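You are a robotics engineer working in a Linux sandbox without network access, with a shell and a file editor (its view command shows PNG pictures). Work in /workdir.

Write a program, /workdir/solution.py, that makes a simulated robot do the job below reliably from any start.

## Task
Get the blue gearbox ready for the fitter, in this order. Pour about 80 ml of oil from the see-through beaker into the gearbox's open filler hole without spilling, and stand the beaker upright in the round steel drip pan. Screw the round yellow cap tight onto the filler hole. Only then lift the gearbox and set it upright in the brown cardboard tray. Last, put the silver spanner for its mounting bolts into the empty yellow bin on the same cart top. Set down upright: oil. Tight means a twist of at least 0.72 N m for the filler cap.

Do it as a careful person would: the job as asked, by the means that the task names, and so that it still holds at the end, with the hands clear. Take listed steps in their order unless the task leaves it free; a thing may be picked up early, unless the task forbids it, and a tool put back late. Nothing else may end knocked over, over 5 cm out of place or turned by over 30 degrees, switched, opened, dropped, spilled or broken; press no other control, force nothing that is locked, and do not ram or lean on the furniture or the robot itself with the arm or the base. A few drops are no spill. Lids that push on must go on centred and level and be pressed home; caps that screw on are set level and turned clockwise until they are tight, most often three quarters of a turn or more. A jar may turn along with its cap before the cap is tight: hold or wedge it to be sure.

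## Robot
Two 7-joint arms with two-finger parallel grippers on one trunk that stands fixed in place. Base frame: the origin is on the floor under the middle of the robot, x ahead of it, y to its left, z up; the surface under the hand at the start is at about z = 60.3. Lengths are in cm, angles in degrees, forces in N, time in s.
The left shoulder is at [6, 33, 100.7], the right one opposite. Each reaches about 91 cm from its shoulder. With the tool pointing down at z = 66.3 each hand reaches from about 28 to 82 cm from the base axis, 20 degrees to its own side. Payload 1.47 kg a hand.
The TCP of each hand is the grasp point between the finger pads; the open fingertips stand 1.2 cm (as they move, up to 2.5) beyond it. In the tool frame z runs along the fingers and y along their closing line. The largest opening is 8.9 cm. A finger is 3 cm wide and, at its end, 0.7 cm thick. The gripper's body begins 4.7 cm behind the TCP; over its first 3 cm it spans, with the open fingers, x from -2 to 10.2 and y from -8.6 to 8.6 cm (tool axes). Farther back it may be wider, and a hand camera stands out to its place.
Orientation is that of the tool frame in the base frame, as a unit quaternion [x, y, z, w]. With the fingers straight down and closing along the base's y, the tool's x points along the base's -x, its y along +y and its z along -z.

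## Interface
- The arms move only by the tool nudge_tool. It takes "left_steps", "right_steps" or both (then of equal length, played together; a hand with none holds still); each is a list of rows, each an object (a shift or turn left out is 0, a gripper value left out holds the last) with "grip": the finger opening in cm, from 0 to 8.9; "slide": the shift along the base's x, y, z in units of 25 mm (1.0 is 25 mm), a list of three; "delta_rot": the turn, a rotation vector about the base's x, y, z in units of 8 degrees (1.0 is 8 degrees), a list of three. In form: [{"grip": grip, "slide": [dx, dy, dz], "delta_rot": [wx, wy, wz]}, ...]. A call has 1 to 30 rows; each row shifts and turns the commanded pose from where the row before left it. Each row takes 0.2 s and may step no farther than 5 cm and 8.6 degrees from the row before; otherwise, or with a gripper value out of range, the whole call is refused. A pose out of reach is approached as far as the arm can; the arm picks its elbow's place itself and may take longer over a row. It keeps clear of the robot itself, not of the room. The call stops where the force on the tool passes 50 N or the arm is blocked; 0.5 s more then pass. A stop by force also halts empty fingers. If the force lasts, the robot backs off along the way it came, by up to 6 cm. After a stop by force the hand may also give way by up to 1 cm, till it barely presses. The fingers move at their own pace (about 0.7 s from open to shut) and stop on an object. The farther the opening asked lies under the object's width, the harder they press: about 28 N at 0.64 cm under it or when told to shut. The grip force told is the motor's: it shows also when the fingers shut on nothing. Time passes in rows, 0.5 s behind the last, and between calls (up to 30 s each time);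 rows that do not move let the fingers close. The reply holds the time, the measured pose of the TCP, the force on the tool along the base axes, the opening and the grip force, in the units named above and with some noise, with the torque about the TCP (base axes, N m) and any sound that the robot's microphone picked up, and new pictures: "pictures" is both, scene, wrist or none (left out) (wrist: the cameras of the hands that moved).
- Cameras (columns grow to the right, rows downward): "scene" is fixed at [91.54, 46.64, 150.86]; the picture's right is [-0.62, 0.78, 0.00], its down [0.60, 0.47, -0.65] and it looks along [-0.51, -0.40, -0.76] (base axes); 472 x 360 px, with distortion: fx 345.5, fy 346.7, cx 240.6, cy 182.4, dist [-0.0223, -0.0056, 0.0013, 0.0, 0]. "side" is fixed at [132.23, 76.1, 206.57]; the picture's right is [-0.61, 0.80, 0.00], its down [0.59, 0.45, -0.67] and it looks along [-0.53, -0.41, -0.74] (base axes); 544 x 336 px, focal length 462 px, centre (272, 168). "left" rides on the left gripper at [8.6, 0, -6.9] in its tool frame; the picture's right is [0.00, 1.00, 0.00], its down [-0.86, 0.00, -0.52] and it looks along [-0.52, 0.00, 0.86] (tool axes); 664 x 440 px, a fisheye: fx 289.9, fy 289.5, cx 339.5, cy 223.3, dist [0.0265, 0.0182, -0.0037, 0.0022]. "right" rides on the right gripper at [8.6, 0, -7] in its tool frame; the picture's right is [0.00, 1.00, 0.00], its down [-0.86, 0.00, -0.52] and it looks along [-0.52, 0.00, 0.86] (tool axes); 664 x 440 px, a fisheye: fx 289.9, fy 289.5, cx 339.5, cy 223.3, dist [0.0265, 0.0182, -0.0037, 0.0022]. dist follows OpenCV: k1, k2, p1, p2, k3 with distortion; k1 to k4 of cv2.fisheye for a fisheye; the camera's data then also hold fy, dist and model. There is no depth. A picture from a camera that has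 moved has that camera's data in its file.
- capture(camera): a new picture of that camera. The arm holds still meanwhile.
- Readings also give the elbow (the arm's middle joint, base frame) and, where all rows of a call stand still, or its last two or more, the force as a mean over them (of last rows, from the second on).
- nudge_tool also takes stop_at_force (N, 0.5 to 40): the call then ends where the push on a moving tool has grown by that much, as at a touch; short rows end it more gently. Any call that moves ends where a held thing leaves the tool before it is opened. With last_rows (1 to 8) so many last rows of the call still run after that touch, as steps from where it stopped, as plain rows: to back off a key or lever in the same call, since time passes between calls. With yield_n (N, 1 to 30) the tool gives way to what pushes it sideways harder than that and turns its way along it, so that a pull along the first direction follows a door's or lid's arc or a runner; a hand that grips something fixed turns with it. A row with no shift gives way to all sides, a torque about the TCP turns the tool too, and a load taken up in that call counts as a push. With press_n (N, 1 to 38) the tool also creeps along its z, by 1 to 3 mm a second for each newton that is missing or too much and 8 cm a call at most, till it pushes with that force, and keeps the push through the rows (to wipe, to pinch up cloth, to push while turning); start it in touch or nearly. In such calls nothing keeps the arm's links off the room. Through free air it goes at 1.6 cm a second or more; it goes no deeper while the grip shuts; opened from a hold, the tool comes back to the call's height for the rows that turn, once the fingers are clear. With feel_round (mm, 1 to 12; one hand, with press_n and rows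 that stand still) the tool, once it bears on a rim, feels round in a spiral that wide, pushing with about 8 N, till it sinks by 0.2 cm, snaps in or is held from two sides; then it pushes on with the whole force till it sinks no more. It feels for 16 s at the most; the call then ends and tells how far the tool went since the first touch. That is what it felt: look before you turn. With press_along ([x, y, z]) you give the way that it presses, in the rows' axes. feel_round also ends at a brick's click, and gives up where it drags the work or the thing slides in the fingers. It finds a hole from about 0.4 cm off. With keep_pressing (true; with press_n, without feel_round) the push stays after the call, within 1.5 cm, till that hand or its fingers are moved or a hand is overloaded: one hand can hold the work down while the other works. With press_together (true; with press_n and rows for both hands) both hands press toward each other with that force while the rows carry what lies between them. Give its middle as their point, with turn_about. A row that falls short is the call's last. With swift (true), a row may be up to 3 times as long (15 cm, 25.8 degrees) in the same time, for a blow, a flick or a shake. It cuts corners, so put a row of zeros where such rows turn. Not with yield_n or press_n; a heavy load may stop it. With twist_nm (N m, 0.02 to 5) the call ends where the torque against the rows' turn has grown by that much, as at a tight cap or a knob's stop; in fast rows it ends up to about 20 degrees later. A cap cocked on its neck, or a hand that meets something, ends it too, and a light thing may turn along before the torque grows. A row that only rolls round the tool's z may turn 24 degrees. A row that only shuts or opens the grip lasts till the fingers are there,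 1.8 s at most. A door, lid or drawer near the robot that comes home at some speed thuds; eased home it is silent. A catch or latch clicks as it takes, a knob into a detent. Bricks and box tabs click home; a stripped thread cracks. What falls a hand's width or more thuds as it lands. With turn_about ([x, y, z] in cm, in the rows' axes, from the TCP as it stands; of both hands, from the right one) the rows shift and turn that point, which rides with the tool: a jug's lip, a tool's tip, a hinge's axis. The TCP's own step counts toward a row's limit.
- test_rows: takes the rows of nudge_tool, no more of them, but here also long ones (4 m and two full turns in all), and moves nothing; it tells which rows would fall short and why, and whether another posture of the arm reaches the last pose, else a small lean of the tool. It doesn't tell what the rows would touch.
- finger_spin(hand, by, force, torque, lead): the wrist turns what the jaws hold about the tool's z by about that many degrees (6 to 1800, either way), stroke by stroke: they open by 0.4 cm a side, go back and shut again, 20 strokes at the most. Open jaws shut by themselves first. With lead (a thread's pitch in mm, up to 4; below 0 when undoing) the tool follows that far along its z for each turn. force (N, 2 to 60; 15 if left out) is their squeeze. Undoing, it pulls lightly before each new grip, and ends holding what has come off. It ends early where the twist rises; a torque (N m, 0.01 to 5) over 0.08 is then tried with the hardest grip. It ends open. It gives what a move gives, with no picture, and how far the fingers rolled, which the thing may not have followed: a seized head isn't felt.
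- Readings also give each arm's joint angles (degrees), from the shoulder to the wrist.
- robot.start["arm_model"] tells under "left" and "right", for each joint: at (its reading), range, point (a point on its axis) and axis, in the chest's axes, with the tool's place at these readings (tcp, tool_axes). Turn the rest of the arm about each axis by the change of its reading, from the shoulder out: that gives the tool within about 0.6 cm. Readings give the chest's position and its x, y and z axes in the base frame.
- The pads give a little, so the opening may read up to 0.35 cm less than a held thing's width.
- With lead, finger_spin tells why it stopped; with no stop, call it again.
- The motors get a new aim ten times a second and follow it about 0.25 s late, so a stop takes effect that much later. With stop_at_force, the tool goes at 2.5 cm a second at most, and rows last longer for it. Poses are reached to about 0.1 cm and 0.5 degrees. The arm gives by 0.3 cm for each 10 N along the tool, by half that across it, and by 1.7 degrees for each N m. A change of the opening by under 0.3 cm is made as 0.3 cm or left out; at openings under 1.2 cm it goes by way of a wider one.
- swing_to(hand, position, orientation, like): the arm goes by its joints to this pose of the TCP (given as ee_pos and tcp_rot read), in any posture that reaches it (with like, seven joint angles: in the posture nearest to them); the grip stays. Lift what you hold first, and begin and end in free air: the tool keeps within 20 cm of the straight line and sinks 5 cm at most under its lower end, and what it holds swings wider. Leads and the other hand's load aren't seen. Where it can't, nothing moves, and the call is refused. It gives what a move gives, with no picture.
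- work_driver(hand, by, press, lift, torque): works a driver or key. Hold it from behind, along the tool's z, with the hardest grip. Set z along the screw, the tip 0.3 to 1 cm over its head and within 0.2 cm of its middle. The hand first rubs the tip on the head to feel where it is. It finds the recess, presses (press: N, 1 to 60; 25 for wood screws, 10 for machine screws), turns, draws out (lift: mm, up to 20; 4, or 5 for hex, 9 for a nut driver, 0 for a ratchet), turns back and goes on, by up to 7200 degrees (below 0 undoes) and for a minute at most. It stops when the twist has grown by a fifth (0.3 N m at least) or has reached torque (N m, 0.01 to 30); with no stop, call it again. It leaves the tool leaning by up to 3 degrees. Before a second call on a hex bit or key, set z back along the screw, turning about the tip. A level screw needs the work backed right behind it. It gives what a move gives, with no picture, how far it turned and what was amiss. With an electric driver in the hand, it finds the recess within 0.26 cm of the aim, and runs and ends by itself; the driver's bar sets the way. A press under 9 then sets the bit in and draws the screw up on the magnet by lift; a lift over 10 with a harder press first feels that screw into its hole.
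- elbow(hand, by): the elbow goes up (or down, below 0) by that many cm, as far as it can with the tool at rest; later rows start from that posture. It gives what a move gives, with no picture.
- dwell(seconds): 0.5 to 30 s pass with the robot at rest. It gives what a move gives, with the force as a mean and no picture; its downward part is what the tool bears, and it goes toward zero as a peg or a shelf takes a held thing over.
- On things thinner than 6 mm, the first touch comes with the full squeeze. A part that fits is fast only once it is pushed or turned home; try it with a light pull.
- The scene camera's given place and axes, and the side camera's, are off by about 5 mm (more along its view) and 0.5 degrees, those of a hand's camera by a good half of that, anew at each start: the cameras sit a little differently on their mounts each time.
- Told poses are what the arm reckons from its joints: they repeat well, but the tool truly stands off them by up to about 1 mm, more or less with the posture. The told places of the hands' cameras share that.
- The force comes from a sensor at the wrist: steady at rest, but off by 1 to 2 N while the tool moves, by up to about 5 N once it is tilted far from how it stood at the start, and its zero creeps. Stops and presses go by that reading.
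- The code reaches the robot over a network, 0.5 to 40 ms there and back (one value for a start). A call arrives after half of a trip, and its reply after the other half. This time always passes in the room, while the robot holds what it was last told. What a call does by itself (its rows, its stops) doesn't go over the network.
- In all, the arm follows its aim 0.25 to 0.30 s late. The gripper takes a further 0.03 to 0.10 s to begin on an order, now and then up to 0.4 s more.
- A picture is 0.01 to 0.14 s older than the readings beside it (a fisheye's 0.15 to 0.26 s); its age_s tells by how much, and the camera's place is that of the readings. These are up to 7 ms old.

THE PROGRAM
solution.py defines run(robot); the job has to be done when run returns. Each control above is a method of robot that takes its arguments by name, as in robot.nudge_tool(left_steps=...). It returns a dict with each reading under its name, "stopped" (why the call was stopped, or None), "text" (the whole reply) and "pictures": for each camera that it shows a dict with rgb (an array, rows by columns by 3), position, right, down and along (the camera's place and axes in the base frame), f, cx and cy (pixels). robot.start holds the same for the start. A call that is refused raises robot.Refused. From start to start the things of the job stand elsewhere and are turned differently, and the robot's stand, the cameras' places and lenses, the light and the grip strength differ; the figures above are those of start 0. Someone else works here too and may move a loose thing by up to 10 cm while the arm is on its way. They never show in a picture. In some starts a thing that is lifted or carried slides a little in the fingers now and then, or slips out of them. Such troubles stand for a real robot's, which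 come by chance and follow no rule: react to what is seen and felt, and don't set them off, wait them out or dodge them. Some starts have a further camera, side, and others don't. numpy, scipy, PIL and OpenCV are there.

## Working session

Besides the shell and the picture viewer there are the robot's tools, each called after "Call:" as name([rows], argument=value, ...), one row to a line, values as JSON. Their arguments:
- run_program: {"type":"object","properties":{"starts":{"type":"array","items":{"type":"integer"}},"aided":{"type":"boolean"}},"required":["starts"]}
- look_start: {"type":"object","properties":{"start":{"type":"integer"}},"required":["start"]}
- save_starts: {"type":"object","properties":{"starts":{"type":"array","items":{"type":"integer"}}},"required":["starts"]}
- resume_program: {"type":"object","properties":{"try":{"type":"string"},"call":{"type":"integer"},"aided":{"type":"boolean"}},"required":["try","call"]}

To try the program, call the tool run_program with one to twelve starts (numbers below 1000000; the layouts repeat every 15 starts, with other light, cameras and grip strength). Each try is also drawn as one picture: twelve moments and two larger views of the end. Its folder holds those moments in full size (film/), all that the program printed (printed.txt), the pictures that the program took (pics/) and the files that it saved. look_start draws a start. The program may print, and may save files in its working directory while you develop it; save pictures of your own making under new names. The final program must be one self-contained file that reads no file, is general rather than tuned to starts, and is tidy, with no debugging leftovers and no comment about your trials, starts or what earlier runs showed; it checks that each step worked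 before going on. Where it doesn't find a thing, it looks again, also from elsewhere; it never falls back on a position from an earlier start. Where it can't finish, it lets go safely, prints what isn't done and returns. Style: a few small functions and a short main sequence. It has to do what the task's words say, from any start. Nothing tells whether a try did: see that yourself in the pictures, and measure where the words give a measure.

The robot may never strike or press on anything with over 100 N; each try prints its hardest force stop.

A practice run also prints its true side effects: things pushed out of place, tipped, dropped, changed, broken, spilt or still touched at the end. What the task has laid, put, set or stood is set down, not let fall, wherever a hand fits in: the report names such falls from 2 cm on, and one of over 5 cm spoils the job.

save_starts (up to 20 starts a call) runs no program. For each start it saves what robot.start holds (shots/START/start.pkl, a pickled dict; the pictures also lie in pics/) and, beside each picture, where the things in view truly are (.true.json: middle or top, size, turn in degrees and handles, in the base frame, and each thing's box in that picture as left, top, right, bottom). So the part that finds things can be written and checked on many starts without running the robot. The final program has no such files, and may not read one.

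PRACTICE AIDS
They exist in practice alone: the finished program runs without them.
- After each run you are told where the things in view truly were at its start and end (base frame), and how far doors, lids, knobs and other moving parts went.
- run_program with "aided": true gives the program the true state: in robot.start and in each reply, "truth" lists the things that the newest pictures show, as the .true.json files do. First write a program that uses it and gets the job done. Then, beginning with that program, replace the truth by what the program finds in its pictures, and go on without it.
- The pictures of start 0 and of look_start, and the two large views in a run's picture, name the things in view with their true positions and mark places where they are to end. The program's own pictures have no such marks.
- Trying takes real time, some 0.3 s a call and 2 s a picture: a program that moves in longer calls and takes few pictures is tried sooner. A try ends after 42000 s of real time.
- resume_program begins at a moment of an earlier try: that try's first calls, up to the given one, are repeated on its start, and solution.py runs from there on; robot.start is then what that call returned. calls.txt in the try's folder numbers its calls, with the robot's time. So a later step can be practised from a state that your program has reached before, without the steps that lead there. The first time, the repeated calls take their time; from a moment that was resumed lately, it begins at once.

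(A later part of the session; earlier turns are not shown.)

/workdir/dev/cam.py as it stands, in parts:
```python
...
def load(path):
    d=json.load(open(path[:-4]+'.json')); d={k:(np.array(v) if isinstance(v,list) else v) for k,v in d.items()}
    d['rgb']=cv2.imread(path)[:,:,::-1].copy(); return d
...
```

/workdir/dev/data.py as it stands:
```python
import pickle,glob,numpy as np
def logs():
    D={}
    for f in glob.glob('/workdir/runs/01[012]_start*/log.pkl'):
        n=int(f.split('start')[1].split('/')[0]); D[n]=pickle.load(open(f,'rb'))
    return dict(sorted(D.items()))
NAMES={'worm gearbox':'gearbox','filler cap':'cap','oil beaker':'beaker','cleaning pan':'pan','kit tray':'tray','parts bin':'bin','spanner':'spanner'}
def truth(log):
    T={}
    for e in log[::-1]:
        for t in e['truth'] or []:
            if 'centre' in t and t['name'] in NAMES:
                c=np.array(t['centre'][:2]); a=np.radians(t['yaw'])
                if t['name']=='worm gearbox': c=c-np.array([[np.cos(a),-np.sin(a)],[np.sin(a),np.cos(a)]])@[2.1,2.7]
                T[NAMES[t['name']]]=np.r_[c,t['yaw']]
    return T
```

```bash
cd /workdir; cat src/h_carry.py src/i_spanner.py src/j_main.py build.py dev/log.py dev/x1.py dev/t_plan.py dev/lib.py dev/show.py
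```

```text
# ---------------------------------------------------------------- the gearbox

WEIGHT, SQUEEZE = 21.5, 32           # N: too heavy for one hand, so two carry it between them
STAND_OFF = 0.9                      # of the fingertips from the housing, on the way down


def squeezing(bearing, width, gap=0.0):
    """The pose, in the gearbox's axes, in which both open fingertips bear on the housing from that side."""
    tips = ahead(bearing, np.sqrt(BODY_RADIUS ** 2 - width ** 2 / 4) + gap, TABLE + 6.9)
    return aim(tips, bearing + 180, 45, 0, stack(1.5, 0, fingertip(width)))


def squeeze_pairs():
    """All (left bearing, right bearing, opening) with which the fingertips miss boss and shafts and hold well."""
    left, offset, width = grid(np.arange(0, 360, 4), np.arange(-48, 49, 4), [6, 7.5, 8.8])
    right = (left + 180 + offset) % 360
    spread = np.degrees(np.arcsin(width / 2 / BODY_RADIUS))
    good = abs(offset) / 2 < spread - 22
    for bearing in (left, right):
        for tip in (wrap(bearing - spread), wrap(bearing + spread)):
            good &= (abs(tip) > 42) & (abs(tip - 90) > 22)
    return stack(left, right, width)[good]


def squeeze_cost(cell, pairs, place, within=None):
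    """The cost of each way to squeeze the gearbox at a place."""
    cost = (wrap(pairs[:, 1] - pairs[:, 0] - 180) / 60) ** 2
    for arm, bearings in zip(cell.arms, pairs.T):
        kinds, index = np.unique(stack(bearings, pairs[:, 2]), axis=0, return_inverse=True)
        poses = beside(squeezing(*kinds.T, STAND_OFF), place)
        points = carried(np.array([hand_shape(width) for width in kinds[:, 1]]), poses)
        room = cell.room(points, skip=["capped gearbox"], within=within)
        askew = abs(wrap(poses[:, 3] + 90 * arm.side))
        cost += (0.5 * tight(room + 0.3) + arm.strain(poses) + 8 * tight(75 - askew))[index]
    return cost


def plan_carry(cell):
    """The squeeze and the place for the next carry: into the tray, or else to a spot from which that can be done."""
    pairs, here, tray = squeeze_pairs(), cell.places["capped gearbox"], cell.places["tray"]
    footprint = np.array([(x, y, TABLE + z) for x, y, z in ((8.4, 5, 0), (8.4, -5, 0), (-8.4, 5, 0), (-8.4, -5, 0),
                          (12.6, 0, 4.8), (0, 11, 4.7), (0, -5.6, 0), (0, 5.6, 0))])

    def corners(places):
        return footprint @ np.swapaxes(turn(places[:, 2]), -1, -2) + at(places, 0)[:, None]

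    flip, skew, along = grid([0, 180], np.arange(-16, 17, 8), [-3.1, -2.1, -1.1])
    goals = beside(aim(turn(flip)[..., :2] @ np.array([0, -2.6]) + ahead(flip, along), flip + skew), tray)[:, [0, 1, 3]]
    goal_room = clearance(corners(goals), SOLIDS["tray"], tray, within=True)
    into = np.array([squeeze_cost(cell, pairs, goal, "tray") for goal in goals]) + 0.5 * tight(goal_room)[:, None]
    from_here = squeeze_cost(cell, pairs, here)
    if (from_here + into).min() < into.min() + from_here.min() + 2:
        goal, pair = cheapest(from_here + into, "carry the gearbox")
        return pairs[pair], goals[goal], True
    spots = stack(*grid(np.arange(34, 59, 6), np.arange(-18, 13, 6), here[2] + np.arange(-90, 91, 15)))
    crowding = 2 * tight(cell.room(corners(spots), skip=["capped gearbox"]) - 1.5) + np.hypot(*(spots - here)[:, :2].T) / 30
    spots = np.array([spots[spots[:, 2] == yaw][crowding[spots[:, 2] == yaw].argmin()] for yaw in np.unique(spots[:, 2])])
    between = np.array([squeeze_cost(cell, pairs, spot) for spot in spots])
    spot, pair = cheapest(from_here + between + (between + into.min(0)).min(1)[:, None], "turn the gearbox")
    return pairs[pair], spots[spot], False


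def carry_gearbox(cell):
    """One carry with both hands; tells whether it ended in the tray."""
    plan = {}

    def plan_hands(cell):
        (*bearings, width), plan["goal"], plan["last"] = plan_carry(cell)
        plan["grasps"] = {arm: squeezing(bearing, width) for arm, bearing in zip(cell.arms, bearings)}
        for arm in cell.arms:
            arm.grip(width)
        return {arm: squeezing(bearing, width, STAND_OFF) for arm, bearing in zip(cell.arms, bearings)}

    approach(cell, "capped gearbox", plan_hands)
    here = np.append(cell.places["capped gearbox"], 0)
    cell.go({arm: beside(grasp, here) for arm, grasp in plan["grasps"].items()}, 0.1)
    zero = sum(arm.read("force")[2] for arm in cell.arms)

    def haul(start, end, pace):
        path = aim(at(np.linspace(start, end), np.linspace(start[3], end[3])), np.linspace(start[2], end[2]))
        middle = -turn(start[2]) @ (plan["grasps"][cell.right][:3] * [1, 1, 0])
        cell.play(dict.fromkeys(cell.arms, path), max(pace, effort(path[None])[-1] / 29), press_n=SQUEEZE,
                  press_together=True, turn_about=middle.tolist())
        cell.call("dwell", seconds=0.5)
        return zero - sum(arm.read("force")[2] for arm in cell.arms)

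    cell.call("nudge_tool", left_steps=[{}] * 12, right_steps=[{}] * 12, press_n=SQUEEZE, press_together=True)
    goal = np.append(plan["goal"], FLOOR * plan["last"])
    goal[2] = here[2] + wrap(goal[2] - here[2])
    up = np.array([0, 0, 0, 1.0])
    haul(here, here + 2 * up, 0.1)
    haul(here + 2 * up, here + 8 * up, 0.3)
    haul(here + 8 * up, goal + 7.6 * up, 0.4)
    if plan["last"]:
        in_place(cell, "tray", [arm.look() for arm in cell.arms])
    haul(goal + 7.6 * up, goal + 1.5 * up, 0.3)
    for height in np.arange(1.5, -1.6, -0.3):
        if haul(goal + height * up, goal + (height - 0.3) * up, 0.05) < 2:
            break
    for _ in range(3):
        if not cell.play({arm: arm.path_to(beside(shifted(grasp, ahead(grasp[3], -1.6)), goal, goal[3]))
                          for arm, grasp in plan["grasps"].items()}, 0.15):
            break
    for _ in range(1):
        cell.go({arm: raised(arm.pose, CRUISE - arm.pose[2]) for arm in cell.arms}, 0.6)
    cell.places["capped gearbox"] = goal[:3]
    relocate(cell, "capped gearbox", [arm.look() for arm in cell.arms], goal[3])
    return plan["last"]


def pack_gearbox(cell):
    for _ in range(4):
        if carry_gearbox(cell):
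            return
    raise Failed("the gearbox cannot be turned to fit the tray")


# ---------------------------------------------------------------- the spanner

def plan_spanner(cell):
    """The left hand's pose in the spanner's axes, and its pose in the bin's axes for laying it down."""
    arm, best = cell.left, []
    ends = stack(*grid([-10.4, 10.4], [-1.6, 1.6], [TABLE]))
    for flip, tilt in zip(*grid([0, 180], [0, 12])):
        corner = (-1.5 if tilt else 0, 0, fingertip(4))
        grasp = aim(np.array([0, 0, TABLE]), flip, tilt, 0, corner)
        x, y, yaw, roll = grid(np.arange(-4, 4.1), np.arange(-4, 4.1, 2), np.arange(0, 360, 15), [-24, -12, 0, 12, 24])
        drops = aim(stack(x, y, TABLE + FLOOR), yaw, tilt, roll, corner)
        pick, poses = beside(grasp, cell.places["spanner"]), beside(drops, cell.places["bin"])
        shape = np.concatenate([hand_shape(4), (ends - grasp[:3]) @ axes(grasp)])
        cost = (tight(cell.room(carried(hand_shape(4), pick), skip=["spanner"])) + arm.strain(pick) + tilt / 12
                + tight(cell.room(carried(shape, poses), skip=["spanner"], within="bin")) + arm.strain(poses)
                + abs(roll) / 40)
        best.append((cost.min(), grasp, drops[cost.argmin()]))
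    return best[cheapest(np.array([plan[0] for plan in best]), "move the spanner")[0]][1:]


def stow_spanner(cell):
    arm = cell.left
    arm.grip(4)
    grasp = approach(cell, "spanner", lambda c: {arm: plan_spanner(c)[0]}, heights=(10, 4, 1))[arm]
    require(arm.touch_down(1.6), "the fingers do not meet the cart")
    arm.go(raised(arm.pose, 0.2), 0.1)
    arm.take_up(1.1, 0)
    drop = approach(cell, "bin", lambda c: {arm: plan_spanner(c)[1]}, heights=(16,))[arm]
    pose = beside(drop, cell.places["bin"])
    arm.set_down(pose, 3, clear=15, force=6)
    cell.places["spanner"] = np.r_[pose[:2], pose[3] - grasp[3]]
    relocate(cell, "spanner", [arm.look()], FLOOR)


# ---------------------------------------------------------------- the job

STEPS = [("set up the cameras", calibrate_cameras, ["gearbox"]),
         ("pour the oil and stand the beaker in the pan", pour_oil, ["gearbox", "beaker", "pan", "bin", "tray"]),
         ("put the cap on", fit_cap, ["gearbox", "cap"]),
         ("tighten the cap", tighten_cap, ["capped gearbox"]),
         ("set the gearbox in the tray", pack_gearbox, ["capped gearbox", "tray"]),
         ("put the spanner into the bin", stow_spanner, ["spanner", "bin"])]


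def run(robot):
    cell = Cell(robot)
    for what, step, needed in STEPS:
        survey(cell, needed)
        step(cell)
import sys,glob
s=''.join(open(f).read() for f in sorted(glob.glob('/workdir/src/*.py')))
for f in sys.argv[1:]:
    s+='\n\n'+(open('/workdir/dev/'+f).read() if f.endswith('.py') else f+'\n')
open('/workdir/solution.py','w').write(s)
import pickle, time, sys, traceback
np.set_printoptions(precision=2,suppress=True,linewidth=200)
LOG=[]; TRUTH={}; RAW={}; CALLS=[0]
TN={'worm gearbox':'gearbox','filler cap':'cap','oil beaker':'beaker','cleaning pan':'pan','kit tray':'tray','parts bin':'bin','spanner':'spanner'}
def _truth(r):
    for t in r.get('truth') or []:
        if 'centre' in t and t['name'] in TN:
            n=TN[t['name']]; c=np.array(t['centre'][:2]); RAW[n]=t
            if n=='gearbox': c=c-turn(t['yaw'])[:2,:2]@[2.1,2.7]
            p=np.r_[c,t['yaw']+90*(n=='bin')]
            if n in TRUTH and np.hypot(*(p-TRUTH[n])[:2])>.5 and n not in HELD: print('   TRUTH',n,TRUTH[n],'->',p,'z',t['centre'][2])
            TRUTH[n]=p
HELD={'beaker'}
def _who(k=2):
    return '/'.join(f.name for f in traceback.extract_stack()[:-k] if f.name not in ('<module>','run','<lambda>','<listcomp>','_w','_run','main','go','follow','play') and 'solution' in f.filename)
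def _look(self):
    self.cell.call("dwell", seconds=0.5)
    r=self.cell.robot.capture(camera=self.name); CALLS[0]+=1; _truth(r)
    v=View(r["pictures"][self.name], self.mount); v.idx=len(LOG)
    LOG.append(dict(pic=r["pictures"][self.name],hand=self.name,pose=self.pose,mount=self.mount,truth=dict(TRUTH),raw=dict(RAW),who=_who(),call=CALLS[0],places=dict(self.cell.places),width=self.read('gripper_width')))
    return v
Arm.look=_look
def _err(name,p):
    t=TRUTH.get(name.replace('capped ',''))
    if t is None: return p
    e=p-t; per=LOOKS[name][0]; e[2]=(e[2]+per/2)%per-per/2 if per else 0
    return f'err {e}'
_find,_refine=find,refine; _depth=[0]
def find(views,name,*a):
    _depth[0]=1; t=time.process_time(); p,s=_find(views,name,*a); _depth[0]=0
    print(f'  FIND {name} {_who(1)} v{views[-1].idx} z{LOG[views[-1].idx]["pose"][2]:.0f} {_err(name,p)} sure {s:.2f} ({time.process_time()-t:.1f}s)'); return p,s
def refine(views,name,*a):
    p,s=_refine(views,name,*a)
    if not _depth[0]: print(f'  REFINE {name} {_who(1)} v{views[-1].idx} z{LOG[views[-1].idx]["pose"][2]:.0f} {_err(name,p)} share {s:.2f}')
    return p,s
_call=Cell.call
def call(self,tool,**k):
    t0=time.time(); _call(self,tool,**k); CALLS[0]+=1
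    if tool=='dwell' and k['seconds']<1 and 'haul' not in _who(): return
    r=self.reply; s=f"#{CALLS[0]} t{r['clock']:.0f} r{time.time()-t0:.0f} {_who()} {tool if tool!='nudge_tool' else ''}"
    for a in self.arms:
        if f'{a.name}_steps' in k or k.get('hand')==a.name or tool=='dwell':
            s+=f" | {a.name[0].upper()}{len(k.get(a.name+'_steps',''))} {np.round(a.pose,1).tolist()} F{r[a.name+'_force']} T{r[a.name+'_torque']} w{r[a.name+'_gripper_width']} g{r[a.name+'_grasp_force']} q{np.round(a.read('joint angles')).astype(int).tolist()}"
    print(s.replace(', ',' '))
    tail=r['text'].split('chest axes')[-1].split('\n')[1:]
    if tail or r['stopped']: print('   NOTE',r['stopped'],'|',' '.join(tail)[:500])
Cell.call=call
def _spy(name):
    f=globals()[name]
    def _w(*a,**k):
        o=f(*a,**k); print('  ',name.upper(),{x.name:p for x,p in o.items()} if isinstance(o,dict) else o); return o
    globals()[name]=_w
for _n in ('find_rim','measure_oil','plan_pour','plan_carry','plan_tightening'): _spy(_n)
_cheapest=cheapest
def cheapest(c,w): print(f'   cost {c.min():.1f} {w}'); return _cheapest(c,w)
_run=run
def run(robot):
    t0=time.time()
    try: (globals().get('trial') or _run)(robot)
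    except Exception: traceback.print_exc(file=sys.stdout)
    pickle.dump(LOG,open('log.pkl','wb')); print('real',round(time.time()-t0),'calls',CALLS[0],'pics',len(LOG))
def trial(robot):
    cell=Cell(robot); _truth(robot.start)
    cell.places={k:v.copy() for k,v in TRUTH.items()}
    for k in ('cap','beaker','pan'):
        if k in cell.places: cell.places[k][2]=0
    yaw=round(TRUTH['gearbox'][2]); L,R=cell.arms
    for a in cell.arms: a.swing(a.parked)
    if yaw in (-18,-112,-127):
        global relocate,in_place
        def relocate(cell,name,views,lift=0):
            find(views,name,TRUTH[name.replace('capped ','')][:2]-12,TRUTH[name.replace('capped ','')][:2]+12,lift)
            last=cell.places[name]; cell.places[name]=TRUTH[name.replace('capped ','')].copy()
            if name=='cap': cell.places[name][2]=0
            return np.hypot(*(last-cell.places[name])[:2])
        def in_place(cell,name,views,lift=0):
            refine(views,name,cell.places[name],lift); return np.hypot(*(TRUTH[name.replace('capped ','')]-cell.places[name])[:2])<1
        fit_cap(cell); R.look(); R.swing(R.parked); tighten_cap(cell); R.look(); return
    width,offset={-82:(8.8,48),-47:(8.8,36),2:(7.5,36),179:(8.8,60),-170:(8.8,0),56:(8.8,48)}[yaw]
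    cell.places['capped gearbox']=cell.places.pop('gearbox'); here=cell.places['capped gearbox']
    left=np.arange(0,360,4.); pairs=stack(left,left+180-offset+360*0,width)
    pairs=np.concatenate([pairs,stack(left,left+180+offset,width)])
    cost=0
    for arm,b in zip(cell.arms,pairs.T):
        g=squeezing(b,width); P=carried(hand_shape(width),g); poses=beside(g,here)
        cost=cost+tight(clearance(P,FEET_AND_BOSS+SHAFTS)-.3)*.3+tight(cell.room(carried(hand_shape(width),poses),skip=['capped gearbox']))+arm.strain(poses)+(wrap(poses[:,3]+(90-offset/2)*arm.side)/40)**2
    pair=pairs[cost.argmin()]; print('pair',pair,cost.min())
    G={a:squeezing(b,width) for a,b in zip(cell.arms,pair)}
    for a,b in zip(cell.arms,pair): a.grip(width); a.travel(beside(squeezing(b,width,.9),here))
    for h in (10,4,0):
        V=[a.look() for a in cell.arms]; refine(V,'gearbox',here); here=TRUTH['gearbox'].copy()
        cell.go({a:beside(squeezing(b,width,.9),here,h) for a,b in zip(cell.arms,pair)},.25,stop_at_force=5)
    V=[a.look() for a in cell.arms]; refine(V,'gearbox',here)
    here=np.append(here,0)
    cell.go({a:beside(g,here) for a,g in G.items()},.1); cell.call('dwell',seconds=1)
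    def haul(start,end,pace):
        path=aim(at(np.linspace(start,end),np.linspace(start[3],end[3])),np.linspace(start[2],end[2]))
        middle=-turn(start[2])@(G[R][:3]*[1,1,0])
        cell.play(dict.fromkeys(cell.arms,path),max(pace,effort(path[None])[-1]/29),press_n=SQUEEZE,press_together=True,turn_about=middle.tolist())
        cell.call('dwell',seconds=.5)
    def show(at_):
        v=L.look(); print('  GB',TRUTH['gearbox'],RAW['gearbox']['centre'][2],'want',at_,'hands',[np.round(a.pose-beside(g,at_,at_[3]),1) for a,g in G.items()])
    cell.call('nudge_tool',left_steps=[{'slide':[0,0,0]}]*10,right_steps=[{'slide':[0,0,0]}]*10,press_n=SQUEEZE,press_together=True); show(here)
    up=np.array([0,0,0,1.]); haul(here,here+2*up,.1); show(here+2*up)
    haul(here+2*up,here+8*up,.3); show(here+8*up); robot.capture(camera='scene')
    heading=np.mean([wrap(a.pose[3]+90*a.side) for a in cell.arms])
    goal=here+[5,-2,-40 if heading>0 else 40,0]
    haul(here+8*up,goal+8*up,.4); show(goal+8*up); robot.capture(camera='scene')
    haul(goal+8*up,here+8*up,.4); goal=here
    haul(goal+8*up,goal+1.5*up,.3)
    for h in np.arange(1.5,-1.6,-.4):
        haul(goal+h*up,goal+(h-.4)*up,.05)
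        if sum(a.read('force')[2] for a in cell.arms)>-2: break
    show(goal)
    for _ in range(3):
        if not cell.play({a:a.path_to(beside(shifted(g,ahead(g[3],-1.6)),goal,goal[3])) for a,g in G.items()},.15): break
    cell.go({a:raised(a.pose,12) for a in cell.arms},.6); show(goal)
exec(open('/workdir/dev/lib.py').read())
T=pickle.load(open('/workdir/dev/truths.pkl','rb'))
class R: start={'chest position':[0,0,100.7]}
Arm.grip=lambda s,w:None
_c=cheapest; last=[]
def cheapest(c,w): last.append(round(float(c.min()),1)); return _c(c,w)
for n,t in T.items():
    c=Cell(R); c.places={k:np.array(v) for k,v in t.items()}; c.places['bin'][2]+=90
    for k in ('cap','beaker','pan'): c.places[k][2]=0
    out=[]; t0=time.time(); last.clear()
    def tr(f):
        try: return f()
        except Failed as e: return str(e)
    if 'oil' in sys.argv:
        out+=[tr(lambda:plan_beaker_grasp(c)[c.left][3]),tr(lambda:plan_pour(c,RIM_IN_HAND)),tr(lambda:plan_beaker_grasp(c,'pan')[c.left][3])]
    c.places['beaker']=c.places['pan']
    if 'cap' in sys.argv: out+=[tr(lambda:plan_from_above(c,'cap',62.6)[c.right][3]),tr(lambda:plan_from_above(c,'gearbox',73.6)[c.right][3])]
    c.places['capped gearbox']=c.places.pop('gearbox'); del c.places['cap']
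    if 'cap' in sys.argv: out+=[tr(lambda:{a.name:beside(p,c.places['capped gearbox'])[3:] for a,p in plan_tightening(c).items()})]
    if 'carry' in sys.argv:
        out+=[c.places['capped gearbox'],c.places['tray']]
        for i in range(3):
            r=tr(lambda:plan_carry(c)); 
            if isinstance(r,str): out.append(r); break
            out.append((r[0],wrap(r[0][:2]+180+c.places['capped gearbox'][2]),wrap(r[0][:2]+180+r[1][2]),r[1])); c.places['capped gearbox']=r[1]
            if r[2]: break
    else: c.places['capped gearbox']=c.places['tray']
    if 'spanner' in sys.argv: out+=[tr(lambda:plan_spanner(c))]
    print(n,round(time.time()-t0,1),last,*[str(o).replace('array','') for o in out])
import sys,glob,pickle,time; sys.path[:0]=['/workdir/dev','/workdir']
exec(''.join(open(f).read() for f in sorted(glob.glob('/workdir/src/*.py'))))
np.set_printoptions(precision=2,suppress=True,linewidth=170)
import sys,pickle,cv2,numpy as np
sys.path.insert(0,'/workdir')
from mont import mont
L=pickle.load(open(f'/workdir/runs/{sys.argv[1]}/log.pkl','rb'))
ims=[]
for i in sys.argv[4:]:
    im=np.ascontiguousarray(L[int(i)]['pic']['rgb'][:,:,::-1]); cv2.putText(im,f"{i} {L[int(i)]['who'][-40:]}",(5,15),0,.5,(0,255,0)); ims.append(im)
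mont(ims,int(sys.argv[2]),'/workdir/v/a.png',float(sys.argv[3]))
```

```bash
cd /workdir; cat runs/014_start11/printed.txt | cut -c1-420 | sed -n 1,60p; ls runs/014_start11; cat runs/014_start11/calls.txt | cut -c1-200 | sed -n 15,50p
```

```text
#1 t3 r4 trial/swing swing_to | L0 [42.0 45.0 100.0 -0.1 -0.0 0.0] F[-0.2 0.0 0.1] T[-0.01 -0.02 -0.01] w8.88 g0.0 q[-17 -18 -1 130 0 68 -18]
#2 t7 r4 trial/swing swing_to | R0 [42.0 -45.0 100.0 -0.0 -0.2 0.1] F[0.4 0.2 -0.2] T[-0.03 0.04 0.0] w8.88 g0.1 q[-17 -18 -1 130 0 69 -18]
pair [104.  248.    7.5] 3.417259719480471
#3 t8 r1 trial/grip  | L1 [42.0 45.0 100.0 -0.2 -0.0 0.1] F[0.1 -0.1 0.0] T[0.01 0.01 0.0] w7.49 g0.0 q[-17 -18 -1 130 0 68 -18]
#4 t12 r5 trial/travel  | L19 [33.8 -8.8 86.3 -73.8 45.1 -0.3] F[-0.1 0.1 0.1] T[0.0 -0.01 0.0] w7.49 g0.1 q[72 5 -14 137 118 13 -128]
#5 t13 r1 trial/grip  | R1 [42.0 -45.0 100.0 -0.0 -0.1 0.1] F[0.2 0.0 0.1] T[0.0 0.03 0.0] w7.49 g0.0 q[-17 -18 -1 130 0 69 -18]
#6 t17 r5 trial/travel  | R17 [33.4 -22.6 86.3 69.8 45.2 0.0] F[-0.4 0.8 -0.1] T[-0.07 -0.07 -0.05] w7.49 g0.1 q[35 -44 -45 177 31 27 -101]
  REFINE gearbox trial/refine v1 z86 err [ 0.3  -0.24  0.08] share 0.91
#11 t24 r6 trial  | L13 [33.8 -8.9 77.3 -74.2 44.9 0.1] F[0.1 0.3 0.1] T[-0.01 0.0 -0.01] w7.49 g0.1 q[72 20 -17 134 137 24 -148] | R13 [33.2 -22.5 77.2 70.3 44.9 -0.3] F[-0.4 0.8 -0.3] T[-0.05 -0.08 -0.05] w7.49 g0.0 q[77 -44 -90 174 40 1 -125]
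  REFINE gearbox trial/refine v3 z77 err [ 0.23 -0.29  0.09] share 0.87
#16 t29 r4 trial  | L8 [33.8 -8.8 71.2 -74.2 44.9 0.1] F[0.2 0.2 0.1] T[-0.01 0.02 -0.02] w7.49 g0.0 q[72 31 -18 132 144 32 -154] | R8 [33.4 -22.6 71.3 69.8 44.9 0.0] F[-0.4 0.9 -0.2] T[-0.06 -0.09 -0.06] w7.49 g0.2 q[93 -58 -114 169 35 -13 -134]
  REFINE gearbox trial/refine v5 z71 err [ 0.19 -0.29  1.07] share 0.50
#21 t33 r3 trial  | L6 [33.8 -8.9 67.3 -73.7 45.1 -0.3] F[0.0 0.2 0.0] T[-0.01 0.0 0.0] w7.49 g0.1 q[72 38 -18 130 148 37 -156] | R6 [33.3 -22.6 67.2 70.0 45.6 0.3] F[-0.4 0.7 0.1] T[-0.08 -0.07 -0.05] w7.49 g0.1 q[98 -68 -124 165 30 -18 -139]
  REFINE gearbox trial/refine v7 z67 err [ 0.15 -0.07 -0.12] share 0.41
#26 t36 r2 trial  | L3 [34.1 -9.7 67.3 -74.2 44.8 0.2] F[-0.3 0.1 0.2] T[0.01 -0.02 0.03] w7.49 g0.1 q[72 39 -17 128 147 36 -156] | R3 [33.6 -21.6 67.4 69.9 44.7 -0.0] F[-0.4 0.7 0.0] T[-0.07 -0.07 -0.04] w7.49 g0.0 q[100 -70 -122 164 34 -21 -142]
#27 t38 r2 trial dwell | L0 [34.1 -9.7 67.3 -74.2 44.8 0.2] F[-0.2 0.1 0.2] T[0.01 -0.02 0.01] w7.49 g0.0 q[72 39 -17 128 147 36 -156] | R0 [33.6 -21.6 67.4 69.9 44.7 -0.0] F[-0.5 1.0 0.1] T[-0.11 -0.08 -0.07] w7.49 g0.0 q[100 -70 -122 164 34 -21 -142]
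#28 t40 r5 trial  | L10 [34.6 -9.9 66.8 -70.9 43.1 0.9] F[-0.8 30.4 4.1] T[0.03 -0.31 1.18] w7.99 g23.6 q[74 40 -18 126 151 32 -155] | R10 [34.1 -20.8 67.1 67.0 43.5 -0.7] F[-4.5 -31.9 3.7] T[-0.06 -0.12 -0.89] w7.8 g15.9 q[102 -76 -122 164 32 -30 -139]
   TRUTH gearbox [ 35.8  -15.77   2.  ] -> [ 36.3 -15.4   0. ] z 66.2
  GB [ 36.3 -15.4   0. ] 66.2 want [ 35.8  -15.77   2.     0.  ] hands [array([   0.5,   -0.2,   -0.5, -357.1,   -1.9,    0.9]), array([   0.5,    1. ,   -0.2, -363. ,   -1.5,   -0.7])]
#31 t44 r4 trial/haul  | L7 [34.6 -9.6 67.7 -70.7 41.8 -0.6] F[3.3 32.1 -13.4] T[0.07 0.65 1.02] w7.92 g16.0 q[73 38 -17 126 147 30 -152] | R7 [34.2 -20.5 68.7 67.0 42.8 -0.2] F[-3.4 -31.3 -8.5] T[-0.28 0.07 -0.75] w7.85 g17.3 q[102 -72 -118 166 35 -29 -136]
#32 t44 r2 trial/haul dwell | L0 [34.5 -9.6 67.7 -70.5 41.8 -0.6] F[3.5 32.0 -13.3] T[0.03 0.67 1.05] w7.92 g15.7 q[73 38 -17 126 147 30 -152] | R0 [34.2 -20.4 68.7 67.0 42.8 -0.2] F[-3.5 -31.0 -8.8] T[-0.29 0.06 -0.74] w7.85 g16.8 q[102 -73 -118 166 35 -30 -136]
  GB [ 36.3 -15.2   0. ] 67.1 want [ 35.8  -15.77   2.     2.  ] hands [array([   0.5,    0.1,   -1.6, -356.5,   -3.2,   -0.6]), array([   0.6,    1.3,   -0.6, -363. ,   -2.2,   -0.2])]
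#35 t48 r4 trial/haul  | L7 [34.5 -9.6 73.6 -70.2 41.7 -0.7] F[2.7 32.4 -15.6] T[0.11 0.71 1.15] w7.92 g16.6 q[73 28 -17 129 141 23 -147] | R7 [34.2 -20.3 75.0 66.6 43.4 -0.0] F[-2.9 -31.5 -6.4] T[-0.2 0.01 -1.01] w7.87 g18.2 q[94 -58 -101 172 44 -20 -127]
#36 t48 r2 trial/haul dwell | L0 [34.5 -9.6 73.6 -70.2 41.7 -0.7] F[2.7 32.4 -15.8] T[0.12 0.68 1.15] w7.92 g15.5 q[73 28 -17 129 141 23 -147] | R0 [34.2 -20.3 75.0 66.6 43.5 -0.1] F[-3.1 -31.6 -6.3] T[-0.19 0.01 -1.02] w7.87 g18.5 q[94 -58 -101 172 44 -20 -127]
  GB [ 36.35 -15.14   1.  ] 73.0 want [ 35.8  -15.77   2.     8.  ] hands [array([   0.4,    0.1,   -1.7, -356.2,   -3.3,   -0.7]), array([   0.5,    1.4,   -0.3, -363.4,   -1.5,   -0.1])]
#39 t55 r10 trial/haul  | L21 [38.8 -13.4 72.2 -30.8 40.5 0.9] F[0.5 0.2 0.5] T[0.0 0.04 -0.03] w7.25 g0.0 q[99 52 -39 103 176 -3 -127] | R21 [44.7 -21.4 75.6 106.1 43.5 -1.4] F[-1.3 0.2 0.3] T[-0.06 -0.2 -0.11] w7.2 g0.1 q[122 -38 -125 135 16 38 -126]
   NOTE stopped in row 21 (left hand): the arm was blocked; the commanded pose is now the measured one | stops so far: 1 stopped in row 21 (left hand): the arm was blocked; the commanded pose is now the measured one
#40 t56 r4 trial/haul dwell | L0 [38.6 -13.4 72.0 -31.0 40.4 1.2] F[0.1 -0.2 -0.1] T[0.02 -0.01 0.01] w7.56 g0.1 q[99 52 -39 103 176 -3 -127] | R0 [44.7 -21.5 75.7 106.0 43.5 -1.4] F[-0.8 0.1 0.1] T[-0.05 -0.14 -0.08] w7.49 g0.0 q[122 -38 -125 135 16 38 -126]
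   NOTE None | stops so far: 1
   TRUTH gearbox [ 36.35 -15.14   1.  ] -> [ 43.98 -16.59  46.  ] z 66.6
  GB [ 43.98 -16.59  46.  ] 66.6 want [ 40.8  -17.77  42.     8.  ] hands [array([   3.1,    0.8,   -3.2, -356.9,   -4.6,    1.1]), array([   1.7,    2.2,    0.4, -364. ,   -1.5,   -1.4])]
#43 t57 r3 trial/haul  | L21 [38.6 -13.4 72.0 -30.9 40.4 1.1] F[0.0 -0.1 0.0] T[0.02 0.0 0.01] w7.56 g0.1 q[99 52 -39 103 176 -3 -127] | R21 [44.7 -21.5 75.7 106.0 43.5 -1.4] F[-0.9 -0.2 0.1] T[-0.02 -0.15 -0.1] w7.49 g0.0 q[122 -38 -125 135 16 38 -126]
   NOTE stopped in row 1 (right hand): the held thing left the tool; the commanded pose is now the measured one | stops so far: 1 stopped in row 1 (right hand): the held thing left the tool; the commanded pose is now the measured one
#44 t58 r3 trial/haul dwell | L0 [38.6 -13.4 72.0 -30.9 40.4 1.1] F[0.1 -0.1 0.0] T[0.01 0.0 0.0] w7.56 g0.1 q[99 52 -39 103 176 -3 -127] | R0 [44.7 -21.5 75.7 106.0 43.5 -1.4] F[-0.9 0.0 0.2] T[-0.05 -0.16 -0.09] w7.49 g0.0 q[122 -38 -125 135 16 38 -126]
   NOTE None | stops so far: 1
#45 t60 r5 trial/haul  | L8 [40.2 -15.2 70.8 -30.7 41.3 2.9] F[-9.8 5.1 11.1] T[0.23 0.06 0.19] w8.09 g13.3 q[97 58 -39 96 174 -6 -124] | R8 [44.7 -20.3 72.0 106.1 42.2 -3.0] F[-3.2 -3.7 10.9] T[-0.09 -0.15 -0.13] w7.8 g5.9 q[126 -44 -128 135 12 30 -126]
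   NOTE stopped in row 7 (right hand): the force on the tool passed its limit at 74 N (the readings are from after the stop) (hand on the other arm); the commanded pose is now the measured one | stops so far: 2, the hardest at 74 N stopped in row 7 (right hand): the force on the tool passed its limit at 74 N (the readings are from after the stop) (hand on the other arm); the commanded pose is now the measured one
#46 t61 r3 trial/haul dwell | L0 [40.1 -15.1 70.9 -30.1 40.7 2.9] F[-12.9 7.3 16.2] T[0.45 0.04 0.24] w7.63 g14.5 q[97 58 -38 95 174 -7 -124] | R0 [44.8 -20.2 72.2 105.8 42.5 -3.0] F[-2.5 -5.3 19.6] T[-0.17 -0.04 0.03] w7.61 g12.7 q[126 -45 -128 135 12 30 -125]
   NOTE None | stops so far: 2, the hardest at 74 N
#47 t63 r5 trial/haul  | L3 [40.7 -15.5 70.7 -29.7 41.5 3.1] F[-22.6 20.1 18.6] T[0.06 -0.07 0.04] w7.99 g19.8 q[96 60 -39 93 174 -7 -122] | R3 [45.0 -20.1 71.9 104.9 41.9 -3.7] F[10.1 -17.9 24.5] T[-0.05 -0.15 -0.06] w8.35 g21.0 q[126 -45 -128 136 12 28 -125]
   NOTE None | stops so far: 2, the hardest at 74 N
#48 t64 r3 trial/haul dwell | L0 [40.7 -15.6 70.7 -29.7 41.5 3.1] F[-22.4 19.9 18.8] T[0.04 -0.34 0.24] w7.99 g19.7 q[96 60 -38 93 174 -8 -122] | R0 [45.0 -20.2 71.9 104.9 41.9 -3.7] F[10.4 -18.6 25.7] T[-0.06 0.12 0.15] w8.35 g20.8 q[126 -45 -128 136 12 28 -125]
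   NOTE None | stops so far: 2, the hardest at 74 N
   TRUTH gearbox [ 43.98 -16.59  46.  ] -> [ 44.88 -17.49  46.  ] z 66.8
   TRUTH cap [ 55.  -16.5 -89. ] -> [ 55.5 -17.  -90. ] z 61.1
  GB [ 44.88 -17.49  46.  ] 66.8 want [ 35.8  -15.77   2.     0.  ] hands [array([   6.7,   -5.9,    3.4, -315.7,   -3.5,    3.1]), array([  11.4,    1.6,    4.6, -325.1,   -3.1,   -3.7])]
#51 t68 r8 trial  | L30 [40.3 -14.7 70.7 -36.0 42.2 3.4] F[-7.7 5.3 3.6] T[0.22 0.02 0.02] w7.25 g5.7 q[102 59 -41 102 155 2 -105] | R30 [44.3 -20.1 72.3 100.0 42.0 -7.7] F[-5.1 -4.5 10.2] T[-0.13 0.0 -0.05] w7.85 g7.5 q[120 -46 -123 143 14 18 -127]
   NOTE stopped in row 13 (right hand): the force on the tool passed its limit at 51 N (the readings are from after the stop) (hand on the other arm); the commanded pose is now the measured one | stops so far: 3, the hardest at 74 N stopped in row 13 (right hand): the force on the tool passed its limit at 51 N (the readings are from after the stop) (hand on the other arm); the commanded pose is now the measured one
#52 t69 r2 trial  | L26 [40.6 -14.6 70.7 -36.0 42.3 3.4] F[-3.0 4.2 3.5] T[0.05 0.02 0.02] w7.61 g3.4 q[102 59 -41 102 154 2 -105] | R26 [44.3 -20.0 72.5 100.3 42.4 -7.1] F[-0.9 0.5 0.1] T[-0.07 -0.13 -0.09] w7.56 g0.0 q[120 -46 -123 142 14 20 -126]
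   NOTE stopped in row 2 (left hand): the held thing left the tool; the commanded pose is now the measured one | stops so far: 3, the hardest at 74 N stopped in row 2 (left hand): the held thing left the tool; the commanded pose is now the measured one
#53 t70 r5 trial  | L26 [40.6 -14.8 70.8 -36.3 42.6 3.5] F[-0.6 0.3 1.1] T[0.05 -0.02 0.03] w7.51 g0.4 q[103 60 -42 103 153 3 -102] | R26 [44.3 -20.1 72.5 100.2 42.4 -7.1] F[-0.9 0.2 0.0] T[-0.02 -0.14 -0.08] w7.56 g0.1 q[119 -46 -123 142 14 20 -126]
   NOTE stopped in row 3 (left hand): the held thing left the tool; the commanded pose is now the measured one | stops so far: 3, the hardest at 74 N stopped in row 3 (left hand): the held thing left the tool; the commanded pose is now the measured one
#54 t72 r7 trial  | L7 [40.6 -14.7 82.7 -36.4 42.7 3.4] F[-0.3 0.0 0.1] T[0.02 -0.04 0.02] w7.51 g0.2 q[98 38 -35 106 139 -10 -103] | R7 [44.3 -20.2 84.5 100.1 42.3 -7.1] F[-0.5 0.0 0.2] T[-0.02 -0.11 -0.06] w7.56 g0.0 q[96 -31 -95 144 20 36 -120]
   NOTE None | stops so far: 3, the hardest at 74 N
  GB [ 44.84 -17.28  47.  ] 66.6 want [ 35.8  -15.77   2.     0.  ] hands [array([   6.6,   -5.1,   15.4, -322.4,   -2.3,    3.4]), array([  10.7,    1.6,   17.1, -329.8,   -2.6,   -7. ])]
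real 158 calls 56 pics 14
calls.txt
film
film.png
log.pkl
pics
printed.txt
solution.py
15 25.6 s capture
16 28.8 s nudge_tool
17 29.8 s dwell
18 29.8 s capture
19 30.9 s dwell
20 30.9 s capture
21 33.2 s nudge_tool
22 34.2 s dwell
23 34.2 s capture
24 35.3 s dwell
25 35.3 s capture
26 36.5 s nudge_tool
27 38.0 s dwell
28 40.5 s nudge_tool
29 41.5 s dwell
30 41.5 s capture
31 43.5 s nudge_tool
32 44.5 s dwell
33 45.5 s dwell
34 45.5 s capture
35 47.5 s nudge_tool
36 48.5 s dwell
37 49.5 s dwell
38 49.5 s capture
39 49.5 s capture
40 54.8 s nudge_tool
41 55.8 s dwell
42 56.8 s dwell
43 56.8 s capture
44 56.8 s capture
45 57.4 s nudge_tool
46 58.4 s dwell
47 60.3 s nudge_tool
48 61.3 s dwell
49 63.0 s nudge_tool
50 64.0 s dwell
```

```bash
cd /workdir; python3 -c "
import pickle,numpy as np
np.set_printoptions(precision=1,suppress=True,linewidth=200)
T=pickle.load(open('dev/truths.pkl','rb'))
for n,t in T.items(): print(n,{k:np.round(v,0).tolist() for k,v in t.items()})
s=pickle.load(open('shots/0/start.pkl','rb'))
print(s['arm_model'])
"; grep -l test_rows runs/*/calls.txt
```

```text
0 {'beaker': [49.0, -1.0, 167.0], 'gearbox': [30.0, -6.0, -124.0], 'spanner': [42.0, 22.0, 90.0], 'bin': [65.0, 31.0, -90.0], 'pan': [25.0, 27.0, 8.0], 'cap': [50.0, -20.0, -90.0], 'tray': [67.0, 2.0, 85.0]}
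1 {'beaker': [42.0, 9.0, -176.0], 'gearbox': [45.0, -5.0, 175.0], 'spanner': [42.0, 29.0, 97.0], 'bin': [72.0, 32.0, -163.0], 'cap': [51.0, -23.0, -90.0], 'pan': [30.0, 19.0, -90.0], 'tray': [73.0, -2.0, 76.0]}
2 {'beaker': [55.0, -3.0, 110.0], 'gearbox': [36.0, -12.0, -82.0], 'spanner': [50.0, 19.0, 60.0], 'bin': [79.0, 22.0, 1.0], 'cap': [58.0, -28.0, -90.0], 'pan': [31.0, 28.0, 129.0], 'tray': [76.0, -10.0, 84.0]}
3 {'beaker': [72.0, 22.0, -15.0], 'gearbox': [36.0, 3.0, -1.0], 'spanner': [47.0, 36.0, 1.0], 'bin': [75.0, 38.0, -90.0], 'pan': [38.0, 27.0, -88.0], 'cap': [60.0, -13.0, -90.0], 'tray': [65.0, 3.0, 180.0]}
4 {'beaker': [51.0, 6.0, -124.0], 'gearbox': [27.0, -6.0, -18.0], 'spanner': [47.0, 26.0, 94.0], 'bin': [72.0, 28.0, -90.0], 'cap': [56.0, -23.0, -90.0], 'pan': [28.0, 35.0, -106.0], 'tray': [73.0, -8.0, -90.0]}
5 {'beaker': [55.0, 17.0, -90.0], 'gearbox': [50.0, -4.0, 80.0], 'spanner': [45.0, 25.0, -102.0], 'bin': [70.0, 33.0, -90.0], 'cap': [55.0, -18.0, -90.0], 'tray': [76.0, 2.0, 66.0], 'pan': [32.0, 32.0, -71.0]}
6 {'beaker': [62.0, 8.0, 84.0], 'gearbox': [49.0, -7.0, 165.0], 'spanner': [52.0, 14.0, 95.0], 'bin': [80.0, 30.0, -174.0], 'pan': [35.0, 14.0, 90.0], 'cap': [66.0, -18.0, -90.0], 'tray': [81.0, 1.0, 179.0]}
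7 {'beaker': [80.0, 19.0, 3.0], 'gearbox': [35.0, -4.0, -170.0], 'spanner': [39.0, 14.0, 17.0], 'bin': [68.0, 35.0, -93.0], 'cap': [59.0, -18.0, -90.0], 'pan': [32.0, 40.0, -137.0], 'tray': [77.0, -12.0, 103.0]}
8 {'beaker': [65.0, 12.0, 43.0], 'gearbox': [40.0, -20.0, -47.0], 'spanner': [46.0, 19.0, 175.0], 'bin': [77.0, 28.0, -90.0], 'cap': [62.0, -23.0, -90.0], 'tray': [78.0, -8.0, -90.0], 'pan': [34.0, 30.0, -83.0]}
9 {'beaker': [48.0, 14.0, -7.0], 'gearbox': [46.0, -4.0, -177.0], 'spanner': [46.0, 30.0, 76.0], 'bin': [73.0, 24.0, -44.0], 'cap': [52.0, -23.0, -90.0], 'pan': [31.0, 19.0, -90.0], 'tray': [67.0, -15.0, -87.0]}
10 {'beaker': [43.0, 17.0, -90.0], 'gearbox': [38.0, -11.0, 56.0], 'spanner': [55.0, 26.0, -114.0], 'bin': [75.0, 17.0, 168.0], 'cap': [55.0, -25.0, -90.0], 'pan': [30.0, 26.0, -1.0], 'tray': [74.0, -22.0, -176.0]}
11 {'beaker': [57.0, 35.0, -167.0], 'gearbox': [36.0, -16.0, 2.0], 'spanner': [46.0, 21.0, -104.0], 'bin': [76.0, 29.0, -8.0], 'cap': [55.0, -17.0, -90.0], 'pan': [31.0, 21.0, 56.0], 'tray': [72.0, -9.0, -99.0]}
12 {'beaker': [67.0, 4.0, 9.0], 'gearbox': [42.0, -22.0, 179.0], 'spanner': [58.0, 22.0, 76.0], 'bin': [80.0, 23.0, -90.0], 'cap': [65.0, -28.0, -90.0], 'pan': [39.0, 17.0, 12.0], 'tray': [82.0, -13.0, -90.0]}
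13 {'beaker': [54.0, 14.0, 3.0], 'gearbox': [34.0, -4.0, -112.0], 'spanner': [46.0, 37.0, 144.0], 'bin': [70.0, 35.0, -90.0], 'pan': [32.0, 21.0, -166.0], 'cap': [55.0, -16.0, -90.0], 'tray': [77.0, 6.0, 0.0]}
14 {'beaker': [55.0, 6.0, -81.0], 'gearbox': [36.0, -9.0, -127.0], 'spanner': [37.0, 40.0, -13.0], 'bin': [70.0, 37.0, -90.0], 'pan': [30.0, 16.0, -2.0], 'cap': [55.0, -14.0, -90.0], 'tray': [76.0, 2.0, 93.0]}
{'left': {'at': [80.0, -22.18, -59.24, 122.46, -20.17, 70.45, -150.23], 'range': [[-175.0, 175.0], [-116.0, 118.0], [-175.0, 175.0], [-3.0, 181.0], [-175.0, 175.0], [-95.0, 178.0], [-175.0, 175.0]], 'point': [[6.0, 33.0, 0.0], [6.0, 33.0, 0.0], [4.08, 43.89, 27.13], [8.96, 42.23, 28.15], [40.43, 27.34, 23.56], [40.43, 27.34, 23.56], [47.03, 23.57, 13.86]], 'axis': [[0.0, 0.0, -1.0], [0.9848, 0.1736, 0.0], [0.0655, -0.3717, -0.926], [0.3655, 0.8725, -0.3244], [-0.8186, 0.4672, 0.3342], [0.4958, 0.8684, 0.0006], [-0.0007, -0.0003, 1.0]], 'slides': [False, False, False, False, False, False, False], 'tcp': [47.04, 23.58, -1.12], 'tool_axes': [[-1.0, -0.0007, -0.0007], [-0.0007, 1.0, 0.0003], [0.0007, 0.0003, -1.0]]}, 'right': {'at': [26.82, -1.91, 4.44, 117.53, 0.09, 64.42, -148.95], 'range': [[-175.0, 175.0], [-116.0, 118.0], [-175.0, 175.0], [-3.0, 181.0], [-175.0, 175.0], [-95.0, 178.0], [-175.0, 175.0]], 'point': [[6.0, -33.0, 0.0], [6.0, -33.0, 0.0], [5.13, -33.44, 29.28], [9.61, -30.72, 29.46], [38.89, -12.97, 21.63], [38.89, -12.97, 21.63], [45.39, -9.05, 11.92]], 'axis': [[0.0, 0.0, 1.0], [-0.4512, 0.8924, 0.0], [-0.0297, -0.015, 0.9994], [-0.5189, 0.8548, -0.0026], [0.7713, 0.4669, -0.4326], [-0.5183, 0.8552, -0.0012], [-0.0001, -0.0015, -1.0]], 'slides': [False, False, False, False, False, False, False], 'tcp': [45.38, -9.07, -3.06], 'tool_axes': [[-1.0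, -0.0029, 0.0002], [-0.0029, 1.0, -0.0015], [-0.0001, -0.0015, -1.0]]}}
```

```bash
cd /workdir; grep -n "press_n" dev/e*.py dev/c1.py dev/base.py | cut -c1-260; for r in runs/00* runs/010*; do echo $r $(grep -c press_n $r/solution.py) $(wc -l < $r/printed.txt); done
```

```text
dev/e4.py:23:    R.rows([{'slide':[0,0,0]}]*6,press_n=10); R.say('pressed'); R.pic()
dev/e4.py:25:        R.rows([{'delta_rot':[0,0,-5/8]}]*6,press_n=20,twist_nm=0.9); R.say(i)
dev/e5.py:7:    R.rows([{'slide':[0,0,0]}]*6,press_n=25); R.say('pressed')
dev/e5.py:10:        R.rows([{'delta_rot':[0,0,(-4 if big else -1)/8]}]*3,press_n=25,keep_pressing=True); R.say(i)
dev/e6.py:28:    k=dict(press_n=32,press_together=True)
runs/002_start0 0 107
runs/003_start0 0 28
runs/004_start0 0 60
runs/005_start0 0 26
runs/006_start0 2 48
runs/007_start0 2 34
runs/008_start2 1 35
runs/008_start3 1 56
runs/010_start0 0 0
```

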